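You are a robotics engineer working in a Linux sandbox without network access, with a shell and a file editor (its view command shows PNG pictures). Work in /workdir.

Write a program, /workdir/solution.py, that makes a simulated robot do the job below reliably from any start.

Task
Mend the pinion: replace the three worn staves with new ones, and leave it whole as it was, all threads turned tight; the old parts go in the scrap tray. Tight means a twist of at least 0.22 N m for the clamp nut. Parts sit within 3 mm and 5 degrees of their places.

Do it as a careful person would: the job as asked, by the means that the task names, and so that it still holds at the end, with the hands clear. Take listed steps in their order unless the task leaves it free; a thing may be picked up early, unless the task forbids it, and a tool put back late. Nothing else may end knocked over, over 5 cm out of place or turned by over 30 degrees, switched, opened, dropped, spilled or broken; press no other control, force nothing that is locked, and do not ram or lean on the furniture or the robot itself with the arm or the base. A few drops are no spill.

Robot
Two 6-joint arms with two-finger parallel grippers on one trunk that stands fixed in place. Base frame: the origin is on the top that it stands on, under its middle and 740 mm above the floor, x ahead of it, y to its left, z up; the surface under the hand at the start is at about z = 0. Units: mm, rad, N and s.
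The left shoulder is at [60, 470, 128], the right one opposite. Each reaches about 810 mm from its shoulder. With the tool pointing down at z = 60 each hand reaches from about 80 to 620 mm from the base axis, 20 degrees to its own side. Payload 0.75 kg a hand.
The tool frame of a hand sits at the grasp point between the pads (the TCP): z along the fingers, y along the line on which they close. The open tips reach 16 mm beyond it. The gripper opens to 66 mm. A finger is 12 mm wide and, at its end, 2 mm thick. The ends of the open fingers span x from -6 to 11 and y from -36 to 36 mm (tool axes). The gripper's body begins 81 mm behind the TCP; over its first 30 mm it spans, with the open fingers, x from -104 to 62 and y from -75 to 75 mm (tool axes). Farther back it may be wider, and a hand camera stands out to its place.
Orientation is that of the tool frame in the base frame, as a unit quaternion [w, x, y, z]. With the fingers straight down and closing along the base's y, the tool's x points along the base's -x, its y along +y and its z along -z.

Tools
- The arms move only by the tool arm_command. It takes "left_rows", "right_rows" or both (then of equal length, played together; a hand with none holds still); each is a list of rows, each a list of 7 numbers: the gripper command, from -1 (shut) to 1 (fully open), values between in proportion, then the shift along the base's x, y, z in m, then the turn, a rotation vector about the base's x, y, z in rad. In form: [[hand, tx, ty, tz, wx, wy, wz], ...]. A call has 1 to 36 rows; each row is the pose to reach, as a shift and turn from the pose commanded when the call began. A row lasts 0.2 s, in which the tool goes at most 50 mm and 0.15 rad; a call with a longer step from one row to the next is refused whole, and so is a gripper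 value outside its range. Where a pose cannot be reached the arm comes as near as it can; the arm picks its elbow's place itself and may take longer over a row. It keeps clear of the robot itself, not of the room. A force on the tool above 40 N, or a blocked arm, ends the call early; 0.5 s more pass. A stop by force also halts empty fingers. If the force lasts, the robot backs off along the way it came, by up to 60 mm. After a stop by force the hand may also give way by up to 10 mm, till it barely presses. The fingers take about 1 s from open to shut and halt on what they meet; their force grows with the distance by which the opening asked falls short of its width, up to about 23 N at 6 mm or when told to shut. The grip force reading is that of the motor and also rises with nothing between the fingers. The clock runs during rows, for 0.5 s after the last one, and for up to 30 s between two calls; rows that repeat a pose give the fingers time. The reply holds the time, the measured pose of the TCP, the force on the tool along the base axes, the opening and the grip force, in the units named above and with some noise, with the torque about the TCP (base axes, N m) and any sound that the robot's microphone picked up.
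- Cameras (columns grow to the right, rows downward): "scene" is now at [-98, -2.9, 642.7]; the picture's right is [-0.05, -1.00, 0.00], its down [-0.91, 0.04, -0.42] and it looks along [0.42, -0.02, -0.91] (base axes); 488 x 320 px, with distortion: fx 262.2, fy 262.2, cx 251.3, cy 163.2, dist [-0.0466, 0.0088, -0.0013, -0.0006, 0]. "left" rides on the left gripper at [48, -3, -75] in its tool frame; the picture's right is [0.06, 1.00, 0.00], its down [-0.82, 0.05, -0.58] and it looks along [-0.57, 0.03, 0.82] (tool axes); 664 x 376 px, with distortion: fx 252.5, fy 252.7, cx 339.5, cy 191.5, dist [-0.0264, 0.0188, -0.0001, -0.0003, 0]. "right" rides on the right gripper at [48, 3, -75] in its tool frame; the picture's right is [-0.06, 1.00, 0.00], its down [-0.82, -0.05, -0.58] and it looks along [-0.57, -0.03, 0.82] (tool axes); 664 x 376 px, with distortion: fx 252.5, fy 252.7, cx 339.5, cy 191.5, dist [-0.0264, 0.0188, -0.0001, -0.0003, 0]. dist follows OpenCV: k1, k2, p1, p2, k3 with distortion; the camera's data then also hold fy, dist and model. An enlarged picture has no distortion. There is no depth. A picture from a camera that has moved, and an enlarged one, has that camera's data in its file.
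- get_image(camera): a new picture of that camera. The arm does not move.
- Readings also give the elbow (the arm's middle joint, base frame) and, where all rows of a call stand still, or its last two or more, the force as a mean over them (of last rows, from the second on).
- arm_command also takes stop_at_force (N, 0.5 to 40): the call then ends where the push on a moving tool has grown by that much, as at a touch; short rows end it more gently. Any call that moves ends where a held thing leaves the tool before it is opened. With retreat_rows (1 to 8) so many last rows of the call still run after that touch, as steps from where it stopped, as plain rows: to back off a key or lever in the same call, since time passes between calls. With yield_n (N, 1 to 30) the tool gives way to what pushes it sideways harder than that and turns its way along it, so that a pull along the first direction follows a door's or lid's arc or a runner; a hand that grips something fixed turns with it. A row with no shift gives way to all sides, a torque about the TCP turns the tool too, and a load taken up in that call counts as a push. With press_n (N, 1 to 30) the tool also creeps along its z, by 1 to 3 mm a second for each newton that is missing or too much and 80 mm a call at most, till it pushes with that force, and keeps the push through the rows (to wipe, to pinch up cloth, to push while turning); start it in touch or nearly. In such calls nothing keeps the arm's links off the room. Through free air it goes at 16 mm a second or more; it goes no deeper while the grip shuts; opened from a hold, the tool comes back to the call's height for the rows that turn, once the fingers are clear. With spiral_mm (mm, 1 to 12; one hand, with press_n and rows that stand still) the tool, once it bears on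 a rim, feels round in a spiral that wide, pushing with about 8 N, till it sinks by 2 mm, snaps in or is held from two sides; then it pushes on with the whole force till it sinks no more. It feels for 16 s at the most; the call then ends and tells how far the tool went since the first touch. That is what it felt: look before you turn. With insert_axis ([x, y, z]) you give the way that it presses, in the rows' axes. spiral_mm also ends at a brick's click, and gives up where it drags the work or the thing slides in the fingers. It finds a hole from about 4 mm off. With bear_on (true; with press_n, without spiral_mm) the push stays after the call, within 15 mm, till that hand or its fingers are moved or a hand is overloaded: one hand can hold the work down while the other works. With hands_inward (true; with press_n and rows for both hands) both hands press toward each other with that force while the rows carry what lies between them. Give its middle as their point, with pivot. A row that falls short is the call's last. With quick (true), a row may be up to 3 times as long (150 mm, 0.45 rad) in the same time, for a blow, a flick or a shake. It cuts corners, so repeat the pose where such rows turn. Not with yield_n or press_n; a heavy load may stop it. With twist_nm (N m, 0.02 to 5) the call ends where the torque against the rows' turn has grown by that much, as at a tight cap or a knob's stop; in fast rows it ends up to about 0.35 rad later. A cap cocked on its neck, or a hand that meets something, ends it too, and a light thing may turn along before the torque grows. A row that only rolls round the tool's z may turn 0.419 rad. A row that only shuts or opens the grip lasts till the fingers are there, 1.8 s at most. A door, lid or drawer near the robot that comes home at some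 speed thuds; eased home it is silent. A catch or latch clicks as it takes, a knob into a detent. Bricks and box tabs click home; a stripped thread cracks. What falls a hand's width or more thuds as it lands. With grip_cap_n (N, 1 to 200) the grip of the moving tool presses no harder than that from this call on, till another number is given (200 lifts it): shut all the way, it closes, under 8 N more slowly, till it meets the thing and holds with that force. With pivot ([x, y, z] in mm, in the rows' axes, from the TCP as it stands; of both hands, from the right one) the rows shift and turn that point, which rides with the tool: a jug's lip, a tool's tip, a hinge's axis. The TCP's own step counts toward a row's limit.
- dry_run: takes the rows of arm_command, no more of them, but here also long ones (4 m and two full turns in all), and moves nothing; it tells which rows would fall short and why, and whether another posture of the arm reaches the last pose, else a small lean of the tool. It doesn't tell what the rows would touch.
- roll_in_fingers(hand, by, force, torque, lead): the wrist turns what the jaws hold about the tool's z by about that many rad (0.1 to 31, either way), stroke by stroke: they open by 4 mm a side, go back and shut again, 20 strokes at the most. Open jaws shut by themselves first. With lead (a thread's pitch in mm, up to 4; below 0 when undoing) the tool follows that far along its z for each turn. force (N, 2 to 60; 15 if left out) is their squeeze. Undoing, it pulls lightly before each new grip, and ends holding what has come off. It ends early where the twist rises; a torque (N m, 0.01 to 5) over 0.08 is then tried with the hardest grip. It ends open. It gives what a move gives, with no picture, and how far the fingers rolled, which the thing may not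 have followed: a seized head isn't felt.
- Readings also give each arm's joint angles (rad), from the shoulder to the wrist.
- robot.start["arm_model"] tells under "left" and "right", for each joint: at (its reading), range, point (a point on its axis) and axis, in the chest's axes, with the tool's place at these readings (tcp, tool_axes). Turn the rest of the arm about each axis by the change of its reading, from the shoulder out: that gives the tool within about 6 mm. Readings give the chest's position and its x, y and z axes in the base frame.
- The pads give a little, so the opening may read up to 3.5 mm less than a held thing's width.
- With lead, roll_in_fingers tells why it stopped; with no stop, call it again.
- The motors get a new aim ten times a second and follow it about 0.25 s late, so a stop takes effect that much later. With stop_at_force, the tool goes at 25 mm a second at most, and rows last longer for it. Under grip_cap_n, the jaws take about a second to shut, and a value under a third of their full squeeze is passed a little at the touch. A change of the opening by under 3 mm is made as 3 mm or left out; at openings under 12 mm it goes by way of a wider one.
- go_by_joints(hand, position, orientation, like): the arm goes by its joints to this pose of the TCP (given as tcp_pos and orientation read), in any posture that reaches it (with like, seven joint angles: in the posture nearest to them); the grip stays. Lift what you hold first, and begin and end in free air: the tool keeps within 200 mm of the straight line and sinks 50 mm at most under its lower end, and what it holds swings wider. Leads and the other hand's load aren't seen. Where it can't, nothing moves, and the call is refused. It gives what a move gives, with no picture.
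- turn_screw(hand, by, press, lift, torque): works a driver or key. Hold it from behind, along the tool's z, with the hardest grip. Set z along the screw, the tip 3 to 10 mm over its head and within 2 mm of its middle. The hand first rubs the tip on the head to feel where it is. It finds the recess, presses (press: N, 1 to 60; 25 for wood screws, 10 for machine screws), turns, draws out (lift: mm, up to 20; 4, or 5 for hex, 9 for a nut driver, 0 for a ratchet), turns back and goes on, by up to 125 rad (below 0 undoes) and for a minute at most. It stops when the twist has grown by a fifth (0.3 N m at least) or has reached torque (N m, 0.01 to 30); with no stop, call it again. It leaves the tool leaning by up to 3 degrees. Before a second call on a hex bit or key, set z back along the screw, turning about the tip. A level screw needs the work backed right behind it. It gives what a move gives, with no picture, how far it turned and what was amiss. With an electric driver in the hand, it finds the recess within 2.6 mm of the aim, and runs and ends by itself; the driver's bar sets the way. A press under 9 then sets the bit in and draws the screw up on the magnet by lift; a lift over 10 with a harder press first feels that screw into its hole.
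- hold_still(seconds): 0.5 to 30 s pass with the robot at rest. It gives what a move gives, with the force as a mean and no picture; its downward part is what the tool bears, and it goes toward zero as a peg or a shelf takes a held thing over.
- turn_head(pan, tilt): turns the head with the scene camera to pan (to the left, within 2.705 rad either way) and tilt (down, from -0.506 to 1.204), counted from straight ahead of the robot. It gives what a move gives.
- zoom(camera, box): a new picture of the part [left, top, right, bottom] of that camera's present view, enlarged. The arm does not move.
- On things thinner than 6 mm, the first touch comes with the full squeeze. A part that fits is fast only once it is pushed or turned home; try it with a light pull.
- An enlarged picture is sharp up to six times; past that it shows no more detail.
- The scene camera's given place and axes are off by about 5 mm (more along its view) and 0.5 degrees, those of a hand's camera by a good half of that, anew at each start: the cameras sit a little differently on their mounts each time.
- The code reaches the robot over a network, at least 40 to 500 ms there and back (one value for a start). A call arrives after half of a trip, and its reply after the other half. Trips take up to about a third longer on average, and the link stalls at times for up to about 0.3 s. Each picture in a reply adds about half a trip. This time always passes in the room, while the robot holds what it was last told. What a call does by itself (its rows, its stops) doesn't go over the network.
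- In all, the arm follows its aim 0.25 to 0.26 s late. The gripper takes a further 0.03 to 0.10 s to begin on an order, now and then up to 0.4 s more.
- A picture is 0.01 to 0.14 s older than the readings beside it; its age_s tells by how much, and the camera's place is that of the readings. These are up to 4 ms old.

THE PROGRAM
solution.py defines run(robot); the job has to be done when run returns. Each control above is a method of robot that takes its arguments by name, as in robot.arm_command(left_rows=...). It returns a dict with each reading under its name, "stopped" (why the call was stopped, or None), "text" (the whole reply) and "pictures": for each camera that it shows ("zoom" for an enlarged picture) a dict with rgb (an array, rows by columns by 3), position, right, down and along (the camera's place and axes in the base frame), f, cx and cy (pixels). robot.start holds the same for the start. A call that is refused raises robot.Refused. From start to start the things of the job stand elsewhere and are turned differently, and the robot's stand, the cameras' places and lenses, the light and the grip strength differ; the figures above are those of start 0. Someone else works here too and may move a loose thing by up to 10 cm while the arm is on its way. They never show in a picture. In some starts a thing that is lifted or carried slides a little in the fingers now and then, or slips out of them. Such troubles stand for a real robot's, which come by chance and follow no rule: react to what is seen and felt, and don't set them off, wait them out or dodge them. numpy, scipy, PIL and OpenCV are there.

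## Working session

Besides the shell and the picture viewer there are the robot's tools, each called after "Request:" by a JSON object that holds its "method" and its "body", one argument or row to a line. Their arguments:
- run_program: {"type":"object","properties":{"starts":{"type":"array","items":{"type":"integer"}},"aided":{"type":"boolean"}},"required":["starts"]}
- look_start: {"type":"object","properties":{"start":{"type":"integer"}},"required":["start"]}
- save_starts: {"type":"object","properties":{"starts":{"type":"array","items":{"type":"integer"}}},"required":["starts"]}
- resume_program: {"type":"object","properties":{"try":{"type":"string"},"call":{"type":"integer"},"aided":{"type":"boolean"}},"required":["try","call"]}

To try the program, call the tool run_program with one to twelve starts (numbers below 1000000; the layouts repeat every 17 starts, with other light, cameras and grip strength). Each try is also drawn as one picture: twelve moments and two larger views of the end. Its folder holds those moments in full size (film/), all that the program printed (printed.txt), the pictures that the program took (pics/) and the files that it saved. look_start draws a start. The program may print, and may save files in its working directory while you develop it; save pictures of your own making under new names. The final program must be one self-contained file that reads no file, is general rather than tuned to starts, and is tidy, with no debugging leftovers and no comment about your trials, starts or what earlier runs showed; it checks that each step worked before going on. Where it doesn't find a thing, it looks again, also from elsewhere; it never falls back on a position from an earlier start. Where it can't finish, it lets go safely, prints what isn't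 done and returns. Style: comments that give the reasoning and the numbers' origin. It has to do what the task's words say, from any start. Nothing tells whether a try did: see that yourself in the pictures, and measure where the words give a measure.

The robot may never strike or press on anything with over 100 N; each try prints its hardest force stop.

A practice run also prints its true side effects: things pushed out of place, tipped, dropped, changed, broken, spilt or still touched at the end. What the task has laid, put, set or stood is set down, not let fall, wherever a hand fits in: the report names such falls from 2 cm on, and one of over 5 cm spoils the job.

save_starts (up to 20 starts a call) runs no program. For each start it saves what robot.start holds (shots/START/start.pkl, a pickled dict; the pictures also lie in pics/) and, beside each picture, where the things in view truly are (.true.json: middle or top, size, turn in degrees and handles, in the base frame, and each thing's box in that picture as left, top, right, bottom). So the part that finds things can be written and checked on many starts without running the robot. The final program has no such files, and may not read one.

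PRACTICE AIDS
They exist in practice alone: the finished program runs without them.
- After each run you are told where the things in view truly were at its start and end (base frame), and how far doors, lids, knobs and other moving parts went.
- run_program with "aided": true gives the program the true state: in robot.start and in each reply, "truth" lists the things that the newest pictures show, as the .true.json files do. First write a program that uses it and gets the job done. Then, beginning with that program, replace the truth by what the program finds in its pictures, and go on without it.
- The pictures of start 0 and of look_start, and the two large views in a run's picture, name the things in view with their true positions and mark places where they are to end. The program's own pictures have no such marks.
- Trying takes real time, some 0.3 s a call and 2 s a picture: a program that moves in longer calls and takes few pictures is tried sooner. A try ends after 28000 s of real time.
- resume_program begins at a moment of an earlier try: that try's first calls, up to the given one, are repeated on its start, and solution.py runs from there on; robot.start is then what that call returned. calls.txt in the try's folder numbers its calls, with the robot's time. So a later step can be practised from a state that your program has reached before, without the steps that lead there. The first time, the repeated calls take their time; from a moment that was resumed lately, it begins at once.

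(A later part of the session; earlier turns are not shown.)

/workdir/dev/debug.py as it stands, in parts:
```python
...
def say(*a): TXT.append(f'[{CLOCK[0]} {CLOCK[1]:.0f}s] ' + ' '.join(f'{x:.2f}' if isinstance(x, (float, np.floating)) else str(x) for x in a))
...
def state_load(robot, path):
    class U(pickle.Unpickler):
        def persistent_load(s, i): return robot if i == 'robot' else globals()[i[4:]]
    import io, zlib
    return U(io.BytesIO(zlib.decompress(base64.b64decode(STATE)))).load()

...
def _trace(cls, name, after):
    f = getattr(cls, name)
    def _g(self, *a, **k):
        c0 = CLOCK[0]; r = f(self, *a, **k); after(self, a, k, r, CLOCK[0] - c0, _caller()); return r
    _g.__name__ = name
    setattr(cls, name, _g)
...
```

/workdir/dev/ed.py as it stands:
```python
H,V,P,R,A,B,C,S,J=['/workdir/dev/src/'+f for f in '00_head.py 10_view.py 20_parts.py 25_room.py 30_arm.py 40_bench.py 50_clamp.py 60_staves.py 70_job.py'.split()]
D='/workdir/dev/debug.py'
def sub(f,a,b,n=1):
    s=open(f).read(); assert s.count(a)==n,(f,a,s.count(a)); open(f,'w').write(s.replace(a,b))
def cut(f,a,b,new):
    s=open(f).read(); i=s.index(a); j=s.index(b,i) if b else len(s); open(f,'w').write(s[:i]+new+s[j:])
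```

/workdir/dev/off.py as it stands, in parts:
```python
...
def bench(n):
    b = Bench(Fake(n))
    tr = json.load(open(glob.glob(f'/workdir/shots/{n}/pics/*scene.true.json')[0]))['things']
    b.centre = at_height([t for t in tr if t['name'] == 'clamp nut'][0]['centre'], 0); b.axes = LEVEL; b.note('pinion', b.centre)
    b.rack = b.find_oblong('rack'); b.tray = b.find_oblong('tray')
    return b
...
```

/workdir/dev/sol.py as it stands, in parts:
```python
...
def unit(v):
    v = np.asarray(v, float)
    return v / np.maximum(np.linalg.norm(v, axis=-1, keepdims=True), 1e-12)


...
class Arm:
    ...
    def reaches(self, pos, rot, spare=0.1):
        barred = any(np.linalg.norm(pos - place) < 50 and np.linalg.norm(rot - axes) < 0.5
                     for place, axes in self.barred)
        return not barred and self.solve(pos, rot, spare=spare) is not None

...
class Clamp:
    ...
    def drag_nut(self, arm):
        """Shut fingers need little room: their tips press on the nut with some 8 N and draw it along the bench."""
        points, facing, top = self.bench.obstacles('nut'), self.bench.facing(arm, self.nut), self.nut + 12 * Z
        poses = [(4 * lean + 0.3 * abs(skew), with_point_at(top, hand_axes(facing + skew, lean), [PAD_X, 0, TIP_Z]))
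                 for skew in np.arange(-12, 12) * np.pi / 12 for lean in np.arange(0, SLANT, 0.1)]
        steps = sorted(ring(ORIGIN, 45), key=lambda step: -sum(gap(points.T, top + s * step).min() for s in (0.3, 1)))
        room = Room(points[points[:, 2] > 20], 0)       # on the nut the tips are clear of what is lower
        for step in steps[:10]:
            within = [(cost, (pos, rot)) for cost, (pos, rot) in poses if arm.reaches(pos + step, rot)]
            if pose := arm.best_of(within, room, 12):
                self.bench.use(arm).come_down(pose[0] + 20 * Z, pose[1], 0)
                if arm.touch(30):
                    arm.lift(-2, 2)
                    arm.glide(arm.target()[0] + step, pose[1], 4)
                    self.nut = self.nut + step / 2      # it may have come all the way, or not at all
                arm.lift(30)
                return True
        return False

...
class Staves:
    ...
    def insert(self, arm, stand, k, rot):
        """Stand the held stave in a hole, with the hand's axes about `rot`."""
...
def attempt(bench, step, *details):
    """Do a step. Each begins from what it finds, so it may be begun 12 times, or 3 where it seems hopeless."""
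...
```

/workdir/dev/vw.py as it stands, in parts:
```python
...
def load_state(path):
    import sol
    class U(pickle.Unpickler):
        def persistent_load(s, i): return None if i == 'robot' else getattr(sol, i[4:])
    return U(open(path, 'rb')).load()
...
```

Request:
{"method": "run_program", "body": {
  "starts": [12,13,6,5,7,10,11,14]
}}

```text
start 12: the program ran to its end; ended at 1262 s after 501 calls; force stops 0; side effects: lp nut was dropped, not set down; picture: runs/052_start12/film.png
truly, at the start (base frame, mm): pale stave middle [295.0, -10.0, 76.0], turned -90.0 degrees; pale stave middle [224.0, 347.0, 54.0], turned -81.0 degrees; pale stave middle [330.0, 75.0, 76.0], turned -90.0 degrees; pale stave middle [233.0, 288.0, 54.0], turned -81.0 degrees; pale stave middle [260.0, 75.0, 76.0], turned -90.0 degrees; pale stave middle [242.0, 229.0, 54.0], turned -81.0 degrees; pale stave middle [260.0, 5.0, 76.0], turned -90.0 degrees; top disc middle [295.0, 40.0, 133.0], turned -90.0 degrees; clamp nut middle [295.0, 40.0, 165.0], turned -90.0 degrees; worn stave middle [330.0, 5.0, 76.0], turned -90.0 degrees; worn stave middle [295.0, 90.0, 76.0], turned -90.0 degrees; worn stave middle [245.0, 40.0, 76.0], turned -90.0 degrees; scrap top [275.0, -242.0, 4.0], turned -61.0 degrees; stave rack middle [233.0, 288.0, 8.0], turned -81.0 degrees; scrap tray middle [275.0, -242.0, 18.0], turned -61.0 degrees; lantern leaflet middle [551.0, -229.0, 133.0], turned -90.0 degrees
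truly, at the end (base frame, mm): pale stave middle [295.0, -10.0, 76.0], turned -90.0 degrees; pale stave middle [224.0, 347.0, 54.0], turned -80.0 degrees; pale stave middle [345.0, 40.0, 76.0], turned -90.0 degrees; pale stave middle [330.0, 75.0, 76.0], turned -90.0 degrees; pale stave middle [234.0, 288.0, 54.0], turned -80.0 degrees; pale stave middle [260.0, 75.0, 76.0], turned -90.0 degrees; pale stave middle [244.0, 229.0, 54.0], turned -80.0 degrees; pale stave middle [260.0, 5.0, 76.0], turned -90.0 degrees; top disc middle [295.0, 40.0, 133.0], turned -90.0 degrees; clamp nut middle [442.0, 213.0, 13.0], turned -94.0 degrees; worn stave middle [330.0, 5.0, 76.0], turned -90.0 degrees; worn stave middle [295.0, 90.0, 76.0], turned -90.0 degrees; worn stave middle [245.0, 40.0, 76.0], turned -90.0 degrees; scrap top [275.0, -242.0, 4.0], turned -61.0 degrees; stave rack middle [234.0, 288.0, 8.0], turned -80.0 degrees; scrap tray middle [275.0, -242.0, 18.0], turned -61.0 degrees
n n n n n held

start 13: the program ran to its end; ended at 543 s after 186 calls; force stops 0; side effects: none; picture: runs/052_start13/film.png
truly, at the start (base frame, mm): pale stave middle [384.0, 325.0, 54.0], turned -118.0 degrees; pale stave middle [355.0, 272.0, 54.0], turned -118.0 degrees; pale stave middle [160.0, 75.0, 76.0], turned -90.0 degrees; pale stave middle [326.0, 219.0, 54.0], turned -118.0 degrees; pale stave middle [160.0, 5.0, 76.0], turned -90.0 degrees; top disc middle [195.0, 40.0, 133.0], turned -90.0 degrees; clamp nut middle [195.0, 40.0, 165.0], turned -90.0 degrees; worn stave middle [145.0, 40.0, 76.0], turned -90.0 degrees; scrap top [265.0, -191.0, 4.0], turned -59.0 degrees; stave rack middle [355.0, 272.0, 8.0], turned -118.0 degrees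; scrap tray middle [265.0, -191.0, 18.0], turned -59.0 degrees; lantern leaflet middle [482.0, -146.0, 133.0], turned -91.0 degrees
truly, at the end (base frame, mm): pale stave middle [195.0, -10.0, 76.0], turned -90.0 degrees; pale stave middle [384.0, 325.0, 54.0], turned -118.0 degrees; pale stave middle [245.0, 40.0, 76.0], turned -90.0 degrees; pale stave middle [230.0, 75.0, 76.0], turned -90.0 degrees; pale stave middle [355.0, 272.0, 54.0], turned -118.0 degrees; pale stave middle [160.0, 75.0, 76.0], turned -90.0 degrees; pale stave middle [326.0, 219.0, 54.0], turned -118.0 degrees; pale stave middle [160.0, 5.0, 76.0], turned -90.0 degrees; top disc middle [195.0, 40.0, 133.0], turned -90.0 degrees; clamp nut middle [271.0, 73.0, 9.0], turned -50.0 degrees; worn stave middle [230.0, 5.0, 76.0], turned -90.0 degrees; worn stave middle [195.0, 90.0, 76.0], turned -90.0 degrees; worn stave middle [145.0, 40.0, 76.0], turned -90.0 degrees; scrap top [265.0, -191.0, 4.0], turned -59.0 degrees; stave rack middle [355.0, 272.0, 8.0], turned -118.0 degrees; scrap tray middle [265.0, -191.0, 18.0], turned -59.0 degrees
NUT the hand finds no room at the nut

start 6: the program ran to its end; ended at 2391 s after 782 calls; force stops 0; side effects: lp nut was dropped, not set down; picture: runs/052_start6/film.png
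truly, at the start (base frame, mm): pale stave middle [114.0, 330.0, 54.0], turned -68.0 degrees; pale stave middle [230.0, 75.0, 76.0], turned -90.0 degrees; pale stave middle [137.0, 274.0, 54.0], turned -68.0 degrees; pale stave middle [160.0, 75.0, 76.0], turned -90.0 degrees; pale stave middle [160.0, 219.0, 54.0], turned -68.0 degrees; pale stave middle [160.0, 5.0, 76.0], turned -90.0 degrees; top disc middle [195.0, 40.0, 133.0], turned -90.0 degrees; clamp nut middle [195.0, 40.0, 165.0], turned -90.0 degrees; worn stave middle [230.0, 5.0, 76.0], turned -90.0 degrees; worn stave middle [145.0, 40.0, 76.0], turned -90.0 degrees; scrap top [213.0, -235.0, 4.0], turned -75.0 degrees; stave rack middle [137.0, 274.0, 8.0], turned -68.0 degrees; scrap tray middle [213.0, -235.0, 18.0], turned -75.0 degrees; lantern leaflet middle [453.0, -101.0, 133.0], turned -91.0 degrees
truly, at the end (base frame, mm): pale stave middle [195.0, -10.0, 76.0], turned -90.0 degrees; pale stave middle [111.0, 339.0, 54.0], turned -67.0 degrees; pale stave middle [245.0, 40.0, 76.0], turned -90.0 degrees; pale stave middle [230.0, 75.0, 76.0], turned -90.0 degrees; pale stave middle [135.0, 283.0, 54.0], turned -67.0 degrees; pale stave middle [160.0, 75.0, 76.0], turned -97.0 degrees; pale stave middle [158.0, 229.0, 54.0], turned -64.0 degrees; pale stave middle [160.0, 5.0, 76.0], turned -90.0 degrees; top disc middle [195.0, 40.0, 133.0], turned -90.0 degrees; clamp nut middle [176.0, 181.0, 9.0], turned 8.0 degrees; worn stave middle [230.0, 5.0, 76.0], turned -90.0 degrees; worn stave middle [195.0, 90.0, 76.0], turned -90.0 degrees; worn stave middle [145.0, 40.0, 76.0], turned -90.0 degrees; scrap top [213.0, -235.0, 4.0], turned -75.0 degrees; scrap tray middle [213.0,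 -235.0, 18.0], turned -75.0 degrees; stave rack middle [134.0, 284.0, 8.0], turned -67.0 degrees
n n n n NUT something is in the way of the left hand

start 5: the program ran to its end; ended at 1413 s after 494 calls; force stops 0; side effects: lp nut was dropped, not set down; picture: runs/052_start5/film.png
truly, at the start (base frame, mm): pale stave middle [245.0, -60.0, 76.0], turned -90.0 degrees; pale stave middle [196.0, 331.0, 54.0], turned -111.0 degrees; pale stave middle [280.0, 25.0, 76.0], turned -90.0 degrees; pale stave middle [174.0, 275.0, 54.0], turned -111.0 degrees; pale stave middle [210.0, 25.0, 76.0], turned -90.0 degrees; pale stave middle [152.0, 219.0, 54.0], turned -111.0 degrees; pale stave middle [210.0, -45.0, 76.0], turned -90.0 degrees; top disc middle [245.0, -10.0, 133.0], turned -90.0 degrees; clamp nut middle [245.0, -10.0, 165.0], turned -90.0 degrees; worn stave middle [280.0, -45.0, 76.0], turned -90.0 degrees; worn stave middle [245.0, 40.0, 76.0], turned -90.0 degrees; worn stave middle [195.0, -10.0, 76.0], turned -90.0 degrees; scrap top [300.0, -205.0, 4.0], turned -105.0 degrees; scrap tray middle [300.0, -205.0, 18.0], turned -105.0 degrees; stave rack middle [174.0, 275.0, 8.0], turned -111.0 degrees; lantern leaflet middle [544.0, -191.0, 133.0], turned -91.0 degrees
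truly, at the end (base frame, mm): pale stave middle [245.0, -60.0, 76.0], turned -90.0 degrees; pale stave middle [196.0, 331.0, 54.0], turned -111.0 degrees; pale stave middle [295.0, -10.0, 76.0], turned -90.0 degrees; pale stave middle [280.0, 25.0, 76.0], turned -90.0 degrees; pale stave middle [174.0, 275.0, 54.0], turned -111.0 degrees; pale stave middle [210.0, 25.0, 76.0], turned -90.0 degrees; pale stave middle [152.0, 219.0, 54.0], turned -111.0 degrees; pale stave middle [210.0, -45.0, 76.0], turned -90.0 degrees; top disc middle [245.0, -10.0, 133.0], turned -90.0 degrees; clamp nut middle [85.0, -169.0, 13.0], turned 135.0 degrees; worn stave middle [280.0, -45.0, 76.0], turned -90.0 degrees; worn stave middle [245.0, 40.0, 76.0], turned -90.0 degrees; worn stave middle [195.0, -10.0, 76.0], turned -90.0 degrees; scrap top [311.0, -201.0, 4.0], turned -104.0 degrees; stave rack middle [174.0, 275.0, 8.0], turned -111.0 degrees; scrap tray middle [311.0, -201.0, 18.0], turned -104.0 degrees
n n n n n held

start 7: the program ran to its end; ended at 1363 s after 506 calls; force stops 0; side effects: lp nut was dropped, not set down; picture: runs/052_start7/film.png
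truly, at the start (base frame, mm): pale stave middle [122.0, 299.0, 54.0], turned -55.0 degrees; pale stave middle [230.0, 75.0, 76.0], turned -90.0 degrees; pale stave middle [157.0, 250.0, 54.0], turned -55.0 degrees; pale stave middle [160.0, 75.0, 76.0], turned -90.0 degrees; pale stave middle [191.0, 201.0, 54.0], turned -55.0 degrees; pale stave middle [160.0, 5.0, 76.0], turned -90.0 degrees; top disc middle [195.0, 40.0, 133.0], turned -90.0 degrees; clamp nut middle [195.0, 40.0, 165.0], turned -90.0 degrees; worn stave middle [230.0, 5.0, 76.0], turned -90.0 degrees; worn stave middle [145.0, 40.0, 76.0], turned -90.0 degrees; scrap top [253.0, -251.0, 4.0], turned -74.0 degrees; stave rack middle [157.0, 250.0, 8.0], turned -55.0 degrees; scrap tray middle [253.0, -251.0, 18.0], turned -74.0 degrees; lantern leaflet middle [474.0, -215.0, 133.0], turned -94.0 degrees
truly, at the end (base frame, mm): pale stave middle [195.0, -10.0, 76.0], turned -90.0 degrees; pale stave middle [122.0, 300.0, 54.0], turned -55.0 degrees; pale stave middle [245.0, 40.0, 76.0], turned -90.0 degrees; pale stave middle [230.0, 75.0, 76.0], turned -90.0 degrees; pale stave middle [157.0, 250.0, 54.0], turned -55.0 degrees; pale stave middle [160.0, 75.0, 76.0], turned -90.0 degrees; pale stave middle [191.0, 201.0, 54.0], turned -55.0 degrees; pale stave middle [160.0, 5.0, 76.0], turned -90.0 degrees; top disc middle [195.0, 40.0, 133.0], turned -90.0 degrees; clamp nut middle [375.0, 193.0, 13.0], turned -96.0 degrees; worn stave middle [230.0, 5.0, 76.0], turned -90.0 degrees; worn stave middle [195.0, 90.0, 76.0], turned -90.0 degrees; worn stave middle [145.0, 40.0, 76.0], turned -90.0 degrees; scrap top [253.0, -251.0, 4.0], turned -74.0 degrees; scrap tray middle [253.0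, -251.0, 18.0], turned -74.0 degrees; lantern leaflet middle [474.0, -215.0, 133.0], turned -94.0 degrees
n n n n n held

start 10: the program ran to its end; ended at 1418 s after 537 calls; force stops 0; side effects: lp nut was dropped, not set down; picture: runs/052_start10/film.png
truly, at the start (base frame, mm): pale stave middle [291.0, 316.0, 54.0], turned -103.0 degrees; pale stave middle [230.0, 75.0, 76.0], turned -90.0 degrees; pale stave middle [277.0, 257.0, 54.0], turned -103.0 degrees; pale stave middle [160.0, 75.0, 76.0], turned -90.0 degrees; pale stave middle [264.0, 199.0, 54.0], turned -103.0 degrees; pale stave middle [160.0, 5.0, 76.0], turned -90.0 degrees; top disc middle [195.0, 40.0, 133.0], turned -90.0 degrees; clamp nut middle [195.0, 40.0, 165.0], turned -90.0 degrees; worn stave middle [145.0, 40.0, 76.0], turned -90.0 degrees; scrap top [197.0, -220.0, 4.0], turned -103.0 degrees; stave rack middle [277.0, 257.0, 8.0], turned -103.0 degrees; lantern leaflet middle [501.0, -204.0, 133.0], turned -92.0 degrees; scrap tray middle [197.0, -220.0, 18.0], turned -103.0 degrees
truly, at the end (base frame, mm): pale stave middle [195.0, -10.0, 76.0], turned -90.0 degrees; pale stave middle [291.0, 316.0, 54.0], turned -103.0 degrees; pale stave middle [245.0, 40.0, 76.0], turned -90.0 degrees; pale stave middle [277.0, 257.0, 54.0], turned -103.0 degrees; pale stave middle [160.0, 75.0, 76.0], turned -90.0 degrees; pale stave middle [264.0, 199.0, 54.0], turned -103.0 degrees; pale stave middle [160.0, 5.0, 76.0], turned -90.0 degrees; top disc middle [195.0, 40.0, 133.0], turned -90.0 degrees; clamp nut middle [77.0, 230.0, 13.0], turned -137.0 degrees; worn stave middle [230.0, 5.0, 76.0], turned -90.0 degrees; worn stave middle [145.0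, 40.0, 76.0], turned -90.0 degrees; scrap top [197.0, -220.0, 4.0], turned -103.0 degrees; stave rack middle [277.0, 257.0, 8.0], turned -103.0 degrees; lantern leaflet middle [501.0, -204.0, 133.0], turned -92.0 degrees; scrap tray middle [197.0, -220.0, 18.0], turned -103.0 degrees
n n n n n held

start 11: the program ran to its end; ended at 1117 s after 395 calls; force stops 0; side effects: lp nut was dropped, not set down; picture: runs/052_start11/film.png
truly, at the start (base frame, mm): pale stave middle [245.0, -60.0, 76.0], turned -90.0 degrees; pale stave middle [276.0, 354.0, 54.0], turned -103.0 degrees; pale stave middle [280.0, 25.0, 76.0], turned -90.0 degrees; pale stave middle [263.0, 296.0, 54.0], turned -103.0 degrees; pale stave middle [210.0, 25.0, 76.0], turned -90.0 degrees; pale stave middle [249.0, 238.0, 54.0], turned -103.0 degrees; pale stave middle [210.0, -45.0, 76.0], turned -90.0 degrees; top disc middle [245.0, -10.0, 133.0], turned -90.0 degrees; clamp nut middle [245.0, -10.0, 165.0], turned -90.0 degrees; worn stave middle [280.0, -45.0, 76.0], turned -90.0 degrees; worn stave middle [245.0, 40.0, 76.0], turned -90.0 degrees; worn stave middle [195.0, -10.0, 76.0], turned -90.0 degrees; scrap top [294.0, -250.0, 4.0], turned -86.0 degrees; scrap tray middle [294.0, -250.0, 18.0], turned -86.0 degrees; stave rack middle [263.0, 296.0, 8.0], turned -103.0 degrees; lantern leaflet middle [493.0, -291.0, 133.0], turned -90.0 degrees
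truly, at the end (base frame, mm): pale stave middle [245.0, -60.0, 76.0], turned -90.0 degrees; pale stave middle [276.0, 354.0, 54.0], turned -103.0 degrees; pale stave middle [295.0, -10.0, 76.0], turned -90.0 degrees; pale stave middle [280.0, 25.0, 76.0], turned -90.0 degrees; pale stave middle [263.0, 296.0, 54.0], turned -103.0 degrees; pale stave middle [210.0, 25.0, 76.0], turned -90.0 degrees; pale stave middle [249.0, 238.0, 54.0], turned -103.0 degrees; pale stave middle [210.0, -45.0, 76.0], turned -90.0 degrees; top disc middle [245.0, -10.0, 133.0], turned -90.0 degrees; clamp nut middle [71.0, -179.0, 13.0], turned 137.0 degrees; worn stave middle [280.0, -45.0, 76.0], turned -90.0 degrees; worn stave middle [245.0, 40.0, 76.0], turned -90.0 degrees; worn stave middle [195.0, -10.0, 76.0], turned -90.0 degrees; scrap top [302.0, -256.0, 4.0], turned -88.0 degrees; lantern leaflet middle [493.0, -291.0, 133.0], turned -90.0 degrees; stave rack middle [263.0, 296.0, 8.0], turned -103.0 degrees
n n n n n held

start 14: the program ran to its end; ended at 1547 s after 538 calls; force stops 0; side effects: lp nut was dropped, not set down; picture: runs/052_start14/film.png
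truly, at the start (base frame, mm): pale stave middle [295.0, -10.0, 76.0], turned -90.0 degrees; pale stave middle [217.0, 276.0, 54.0], turned -98.0 degrees; pale stave middle [330.0, 75.0, 76.0], turned -90.0 degrees; pale stave middle [209.0, 216.0, 54.0], turned -98.0 degrees; pale stave middle [260.0, 75.0, 76.0], turned -90.0 degrees; pale stave middle [200.0, 157.0, 54.0], turned -98.0 degrees; pale stave middle [260.0, 5.0, 76.0], turned -90.0 degrees; top disc middle [295.0, 40.0, 133.0], turned -90.0 degrees; clamp nut middle [295.0, 40.0, 165.0], turned -90.0 degrees; worn stave middle [295.0, 90.0, 76.0], turned -90.0 degrees; worn stave middle [245.0, 40.0, 76.0], turned -90.0 degrees; scrap top [266.0, -213.0, 4.0], turned -80.0 degrees; stave rack middle [209.0, 216.0, 8.0], turned -98.0 degrees; scrap tray middle [266.0, -213.0, 18.0], turned -80.0 degrees
truly, at the end (base frame, mm): pale stave middle [295.0, -10.0, 76.0], turned -90.0 degrees; pale stave middle [217.0, 276.0, 54.0], turned -98.0 degrees; pale stave middle [345.0, 40.0, 76.0], turned -90.0 degrees; pale stave middle [330.0, 75.0, 76.0], turned -90.0 degrees; pale stave middle [209.0, 217.0, 54.0], turned -98.0 degrees; pale stave middle [260.0, 75.0, 76.0], turned -90.0 degrees; pale stave middle [200.0, 157.0, 54.0], turned -98.0 degrees; pale stave middle [260.0, 5.0, 76.0], turned -90.0 degrees; top disc middle [295.0, 40.0, 133.0], turned -90.0 degrees; clamp nut middle [439.0, 210.0, 13.0], turned -94.0 degrees; worn stave middle [330.0, 5.0, 76.0], turned -90.0 degrees; worn stave middle [295.0, 90.0, 76.0], turned -90.0 degrees; worn stave middle [245.0, 40.0, 76.0], turned -90.0 degrees; scrap top [266.0, -213.0, 4.0], turned -80.0 degrees; scrap tray middle [266.0, -213.0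, 18.0], turned -80.0 degrees; stave rack middle [209.0, 217.0, 8.0], turned -98.0 degrees
n n n n n held
```

```bash
cd /workdir && ls runs | tail -3 && cp -r dev/src dev/src_052 && for s in 13 6; do echo "--- $s"; n=$(grep -n SLIP runs/052_start$s/say.txt | tail -1 | cut -d: -f1); sed -n "$n,\$p" runs/052_start$s/say.txt | grep "!!\|GRIP\|touch\|share 0.[5-9]" | grep -v LEAFLET | cut -c1-150 | uniq -f3 -c | head -26; done
```

```text
052_start5
052_start6
052_start7
--- 13
      1 [141 391s] !! SLIP nut 110 [298.  84. 230.]
      1 [150 418s] FIT see_nut<spot_nut [279.28  67.3    8.68] moved [-5.67 -5.48 -3.32] [  0.59  -0.55 -49.56] share 0.71 n 185
      1 [155 439s] FIT see_nut<find_nut [278.91  67.52   8.5 ] moved [-0.37  0.23 -3.5 ] [  0.77  -0.17 -49.44] share 0.71 n 185
      2 [155 439s] GRIP pick_up<<genexpr> left None
     10 [155 439s] GRIP drag_nut<_g left None
      1 [155 439s] !! DRAGGED left False [278.91  67.52  -3.5 ]
     10 [157 439s] GRIP drag_nut<_g right None
      1 [157 439s] !! DRAGGED right False [278.91  67.52  -3.5 ]
      1 [158 439s] !! Trouble the hand finds no room at the nut take_nut<_g
      1 [163 459s] FIT see_nut<find_nut [278.64  67.9    8.68] moved [-0.27  0.37 -3.32] [  0.48  -0.67 -49.55] share 0.73 n 189
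      1 [168 480s] FIT see_nut<find_nut [278.56  67.99   8.2 ] moved [-0.08  0.09 -3.8 ] [  0.85  -0.28 -49.54] share 0.77 n 201
      2 [168 480s] GRIP pick_up<<genexpr> left None
     10 [168 480s] GRIP drag_nut<_g left None
      1 [168 480s] !! DRAGGED left False [278.56  67.99  -3.8 ]
     10 [169 480s] GRIP drag_nut<_g right None
      1 [169 480s] !! DRAGGED right False [278.56  67.99  -3.8 ]
      1 [170 480s] !! Trouble the hand finds no room at the nut take_nut<_g
      1 [175 499s] FIT see_nut<find_nut [279.13  67.45   8.65] moved [ 0.58 -0.54 -3.35] [  0.87   0.09 -49.31] share 0.76 n 197
      1 [180 520s] FIT see_nut<find_nut [279.3   67.49   8.7 ] moved [ 0.17  0.04 -3.3 ] [  0.59  -0.3  -49.42] share 0.73 n 191
      2 [180 520s] GRIP pick_up<<genexpr> left None
     10 [180 520s] GRIP drag_nut<_g left None
      1 [180 520s] !! DRAGGED left False [279.3   67.49  -3.3 ]
     10 [181 520s] GRIP drag_nut<_g right None
      1 [181 520s] !! DRAGGED right False [279.3   67.49  -3.3 ]
      1 [182 520s] !! Trouble the hand finds no room at the nut take_nut<_g
--- 6
      1 [466 1399s] !! SLIP nut 143 [ 92. 136. 228.]
      1 [471 1413s] FIT see_nut<find_nut [122.7  146.29  12.  ] moved [22.71  6.95  0.  ] [  1.18   1.32 -50.82] share 0.53 n 160
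      1 [476 1431s] FIT see_nut<find_nut [124.91 144.96   6.94] moved [ 2.21 -1.34 -5.06] [  0.8   -0.75 -51.6 ] share 0.66 n 211
      2 [476 1431s] GRIP pick_up<<genexpr> left None
      1 [476 1431s] GRIP drag_nut<_g left [118.83 145.88  22.12] side 171.38 lean 34.38 room 12.92
      1 [493 1474s]   l.touch 30 (13) drag_nut pos [119.1 144.4  17.2] lag [ 0.3 -1.5  1.1] w 0.00 tz 0.07 True
      1 [496 1482s] !! DRAGGED left True [105.42 133.71  -5.06]
      1 [498 1482s] !! Mishap the nut had to be drawn into the open take_nut<_g
      1 [509 1524s] FIT see_nut<spot_nut [130.42 149.3    8.36] moved [-5.01  0.59 -3.64] [  0.7   -0.4  -47.74] share 0.63 n 202
      1 [514 1542s] FIT see_nut<find_nut [130.69 148.83   7.79] moved [ 0.27 -0.47 -4.21] [  1.01  -0.24 -47.58] share 0.65 n 208
      2 [514 1542s] GRIP pick_up<<genexpr> left None
      1 [514 1542s] GRIP drag_nut<_g left [124.59 149.63  22.97] side 172.50 lean 34.38 room 14.28
      1 [531 1585s]   l.touch 30 (13) drag_nut pos [124.5 149.3  17.2] lag [-0.1 -0.3  1. ] w 0.00 tz 0.01 True
      1 [534 1593s] !! DRAGGED left True [111.2  137.58  -4.21]
      1 [535 1593s] !! Mishap the nut had to be drawn into the open take_nut<_g
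      1 [546 1637s] FIT see_nut<spot_nut [137.43 154.08   6.97] moved [-6.78  1.5  -5.03] [  1.22  -0.39 -45.62] share 0.57 n 185
      1 [551 1657s] FIT see_nut<find_nut [137.37 153.86   7.46] moved [-0.06 -0.22 -4.54] [  0.54  -1.09 -46.2 ] share 0.58 n 191
      2 [551 1657s] GRIP pick_up<<genexpr> left None
      1 [551 1657s] GRIP drag_nut<_g left [131.26 154.52  22.65] side 173.84 lean 34.38 room 10.73
      1 [570 1707s]   l.touch 30 (13) drag_nut pos [130.  154.   17.3] lag [-1.3 -0.5  1. ] w 0.00 tz -0.01 True
      1 [573 1715s] !! DRAGGED left True [117.88 142.61  -4.54]
      1 [574 1715s] !! Mishap the nut had to be drawn into the open take_nut<_g
      1 [585 1759s] FIT see_nut<spot_nut [144.01 156.14   8.3 ] moved [-3.87 -1.47 -3.7 ] [  1.69   2.05 -39.67] share 0.60 n 181
      1 [590 1779s] FIT see_nut<find_nut [143.99 156.35   7.27] moved [-0.02  0.21 -4.73] [  0.84  -0.78 -41.71] share 0.60 n 182
      2 [590 1779s] GRIP pick_up<<genexpr> left None
      1 [590 1779s] GRIP drag_nut<_g left [137.87 156.87  22.45] side 175.08 lean 34.38 room 7.48
```

```bash
cd /workdir && cat dev/build.py; ls runs/052_start6/*.pkl; sed -n '/^def run(robot)/,$p' dev/debug.py | head -30; grep -ln "STATE\|_state" dev/y*.py; grep -n "def restore\|def _load\|STATE" dev/debug.py
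```

```text
"""build.py [experiment.py [state.pkl]] -> solution.py"""
import sys, glob, base64, zlib
src = ''.join(open(f).read() for f in sorted(glob.glob('/workdir/dev/src/*.py')))
open('/workdir/dev/sol.py', 'w').write(src)
if len(sys.argv) > 1:
    src += open('/workdir/dev/debug.py').read()
    if len(sys.argv) > 2:
        src += f'\nSTATE = {base64.b64encode(zlib.compress(open(sys.argv[2], "rb").read()))!r}\nCLOCK[0] = {int(sys.argv[2][:-4].split("_")[-1])}\n'
    else: src += '\nSTATE = None\n'
    src += open(sys.argv[1]).read()
    src += '''
_run = run
def run(robot):
    try: main(Spy(robot))
    except Exception: say(traceback.format_exc()); print(traceback.format_exc()[-200:])
    finally: dump()
'''
compile(src, 'solution.py', 'exec')
open('/workdir/solution.py', 'w').write(src)
runs/052_start6/state_let_go_781.pkl
runs/052_start6/state_nut_off_147.pkl
runs/052_start6/state_nut_off_199.pkl
runs/052_start6/state_nut_off_28.pkl
runs/052_start6/state_nut_off_313.pkl
runs/052_start6/state_nut_off_393.pkl
runs/052_start6/state_nut_off_469.pkl
runs/052_start6/state_survey_0.pkl
runs/052_start6/state_take_nut_133.pkl
runs/052_start6/state_take_nut_184.pkl
runs/052_start6/state_take_nut_235.pkl
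runs/052_start6/state_take_nut_348.pkl
runs/052_start6/state_take_nut_422.pkl
runs/052_start6/views.pkl
46:    return U(io.BytesIO(zlib.decompress(base64.b64decode(STATE)))).load()
```

```bash
cd /workdir && sed -n 14,50p dev/debug.py; sed -n '465,472p' runs/052_start6/calls.txt; grep "^\[46[6-9] " runs/052_start6/say.txt | cut -c1-110
```

```text
class Spy:
    def __init__(s, robot): s._r = robot; s.start = robot.start; s.Refused = robot.Refused; s.truth = robot.start.get('truth')
    def __getattr__(s, name):
        if name.startswith('_'): raise AttributeError(name)
        def call(**k):
            r = getattr(s._r, name)(**k); CLOCK[0] += 1; CLOCK[1] = r.get('clock', CLOCK[1]); s.last = r
            if 'truth' in r: s.truth = r['truth']
            if r.get('stopped'): say('STOPPED', name, r['stopped'])
            odd = [l for l in r['text'].split('\n') if not any(l.startswith(p) for p in ('clock', 'left_', 'right_', 'chest', 'head', 'left joints', 'right joints', 'taken')) and 'it has an f' not in l]
            if odd: say('TEXT', name, odd)
            return r
        return call
def truth(robot, name): return [t for t in robot.truth if t['name'] == name]
def tell(tag, a):
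    p, R = a.target()
    say(tag, a.side[0], 'pos', a.pos, 'defl', a.pos - p, np.degrees(rotvec(a.rot @ R.T)), 'w', a.width, 'f', np.array(a.reply[a.side + '_force']), 't', a.torque, 'j7', a.joints[5])
def scene_zoom(robot, point, zoom=5, tag='scene'):
    v = View(robot.get_image(camera='scene')['pictures']['scene']) if not hasattr(scene_zoom, 'v') else scene_zoom.v
    scene_zoom.v = v
    z = View(robot.zoom(camera='scene', box=v.box(point, zoom))['pictures']['zoom']); keep(tag, z); return z
def state_save(name, obj):
    class P(pickle.Pickler):
        def persistent_id(s, o): return 'robot' if isinstance(o, Spy) else ('cls:' + o.__name__ if isinstance(o, type) and globals().get(o.__name__) is o and o.__module__ == View.__module__ else None)
        def reducer_override(s, o):
            if type(o).__module__ == View.__module__ and not isinstance(o, (type, Spy)) and hasattr(o, '__dict__') and not callable(o):
                return (object.__new__, (type(o),), o.__dict__)
            return NotImplemented
    P(open(f'state_{name}_{CLOCK[0]}.pkl', 'wb')).dump(obj); say('CHECKPOINT', name)
def state_load(robot, path):
    class U(pickle.Unpickler):
        def persistent_load(s, i): return robot if i == 'robot' else globals()[i[4:]]
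    import io, zlib
    return U(io.BytesIO(zlib.decompress(base64.b64decode(STATE)))).load()

LAST = {}
import sys as _sys, time as _time
def _caller(d=2):
465 1396.3 s arm_command
466 1398.7 s hold_still
467 1400.5 s hold_still
468 1402.0 s arm_command
469 1404.7 s arm_command
470 1412.6 s arm_command
471 1412.9 s zoom
472 1423.7 s arm_command
[466 1399s] !! SLIP nut 143 [ 92. 136. 228.]
[468 1402s]   l.fingers 66.00 (1) come_clear pos [ 92.  135.7 227.8] lag [-0.4  0.8  2.6] w 65.90 tz -0.01 
[469 1405s]   l.glide (1) come_clear pos [ 92.2 136.7 258.6] lag [-0.2  1.7  3.4] w 65.90 tz 0.03 
[469 1405s] == nut_off real 1198
[469 1405s] CHECKPOINT nut_off
```

```bash
cd /workdir && cat > /tmp/e.py <<'EOF'
import sys; sys.path.insert(0,'/workdir/dev')
from ed import *
sub(C, '''            within = [(cost, (pos, rot)) for cost, (pos, rot) in poses if arm.reaches(pos + step, rot)]
''', '''            # Tips that land 11 mm behind the nut's middle still draw it along if they slide off it.
            within = [(cost + dearer, (pos - back * unit(step), rot)) for cost, (pos, rot) in poses
                      if arm.reaches(pos + step, rot) for back, dearer in ((11, 0), (0, 3))]
''')
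EOF
python3 /tmp/e.py; cat > dev/y16.py <<'EOF'
def main(robot):
    st = state_load(robot, None); bench, clamp = st[0], st[1]
    try: attempt(bench, clamp.nut_off); print('nut fetched', clamp.nut.round())
    except Trouble as e: print('NUT', e)
    attempt(bench, bench.let_go)
_trace(Clamp, 'drag_nut', lambda c, args, k, r, n, who: say('!! DRAGGED', args[0].side, r, c.nut))
EOF
python3 dev/build.py dev/y16.py runs/052_start6/state_nut_off_469.pkl; python3 - <<'EOF'
import sys; sys.path.insert(0,'/workdir/dev')
import vw
print([type(x).__name__ for x in vw.load_state('/workdir/runs/052_start6/state_nut_off_469.pkl')])
EOF
```

```text
['Bench', 'Clamp', 'NoneType']
```

Request:
{"method": "resume_program", "body": {
  "try": "runs/052_start6",
  "call": 469
}}

```text
start 6: the program ran to its end; ended at 1606 s after 61 calls; force stops 0; side effects: lp nut was dropped, not set down; picture: runs/053_start6/film.png
truly, at the start (base frame, mm): pale stave middle [114.0, 330.0, 54.0], turned -68.0 degrees; pale stave middle [230.0, 75.0, 76.0], turned -90.0 degrees; pale stave middle [137.0, 274.0, 54.0], turned -68.0 degrees; pale stave middle [160.0, 75.0, 76.0], turned -90.0 degrees; pale stave middle [160.0, 219.0, 54.0], turned -68.0 degrees; pale stave middle [160.0, 5.0, 76.0], turned -90.0 degrees; top disc middle [195.0, 40.0, 133.0], turned -90.0 degrees; clamp nut middle [195.0, 40.0, 165.0], turned -90.0 degrees; worn stave middle [230.0, 5.0, 76.0], turned -90.0 degrees; worn stave middle [145.0, 40.0, 76.0], turned -90.0 degrees; scrap top [213.0, -235.0, 4.0], turned -75.0 degrees; stave rack middle [137.0, 274.0, 8.0], turned -68.0 degrees; scrap tray middle [213.0, -235.0, 18.0], turned -75.0 degrees; lantern leaflet middle [453.0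, -101.0, 133.0], turned -91.0 degrees
truly, at the end (base frame, mm): pale stave middle [195.0, -10.0, 76.0], turned -90.0 degrees; pale stave middle [114.0, 330.0, 54.0], turned -68.0 degrees; pale stave middle [245.0, 40.0, 76.0], turned -90.0 degrees; pale stave middle [230.0, 75.0, 76.0], turned -90.0 degrees; pale stave middle [137.0, 274.0, 54.0], turned -68.0 degrees; pale stave middle [160.0, 75.0, 76.0], turned -90.0 degrees; pale stave middle [160.0, 219.0, 54.0], turned -68.0 degrees; pale stave middle [160.0, 5.0, 76.0], turned -90.0 degrees; top disc middle [195.0, 40.0, 133.0], turned -90.0 degrees; clamp nut middle [27.0, 208.0, 9.0], turned 29.0 degrees; worn stave middle [230.0, 5.0, 76.0], turned -90.0 degrees; worn stave middle [195.0, 90.0, 76.0], turned -90.0 degrees; worn stave middle [145.0, 40.0, 76.0], turned -90.0 degrees; scrap top [213.0, -235.0, 4.0], turned -75.0 degrees; scrap tray middle [213.0, -235.0, 18.0], turned -75.0 degrees; stave rack middle [137.0, 274.0, 8.0], turned -68.0 degrees
nut fetched [ 17. 215.   0.]
```

```bash
cd /workdir && grep "!!\|GRIP\|touch\|share 0.[5-9]" runs/053_start6/say.txt | grep -v LEAFLET | cut -c1-150; python3 dev/build.py dev/y1.py; cat dev/y1.py; awk 'length>120' dev/src/*.py
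```

```text
[475 1426s] FIT see_nut<spot_nut [124.75 145.08   8.27] moved [-2.25 -3.26 -3.73] [  1.15   0.43 -51.05] share 0.64 n 207
[480 1444s] FIT see_nut<find_nut [124.54 145.03   8.32] moved [-0.21 -0.06 -3.68] [  1.09   0.3  -51.15] share 0.64 n 204
[480 1444s] GRIP pick_up<<genexpr> left None
[480 1444s] GRIP pick_up<<genexpr> left None
[480 1444s] GRIP drag_nut<_g left [127.99 151.45  23.51] side 171.32 lean 34.38 room 13.53
[489 1472s]   l.touch 30 (3) drag_nut pos [127.5 149.8  42.3] lag [-0.5 -1.7  0.8] w 0.00 tz -0.01 True
[492 1480s] !! DRAGGED left True [105.06 133.78  -3.68]
[492 1480s] !! Mishap the nut had to be drawn into the open take_nut<nut_off
[498 1501s] FIT see_nut<find_nut [ 89.47 120.84   8.14] moved [-15.59 -12.94  -3.86] [  0.92  -0.28 -52.16] share 0.73 n 213
[505 1531s] FIT see_nut<find_nut [ 89.41 120.51   8.46] moved [-0.06 -0.33 -3.54] [  0.51  -0.33 -52.05] share 0.63 n 192
[505 1531s] GRIP pick_up<<genexpr> left None
[505 1531s] GRIP pick_up<<genexpr> left [ 87.5  127.15  20.44] side -37.73 lean -11.46 room 9.63
[513 1560s] GRIP set_down<nut_off left [ 11.21 212.04  26.  ] side 40.06 lean -11.75 room 40.57
[527 1593s]   l.touch 45 (10) set_down pos [ 12.5 211.6  22.6] lag [ 1.3 -0.4  1.2] w 10.60 tz 0.06 True
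def main(robot):
    _run(robot)
```

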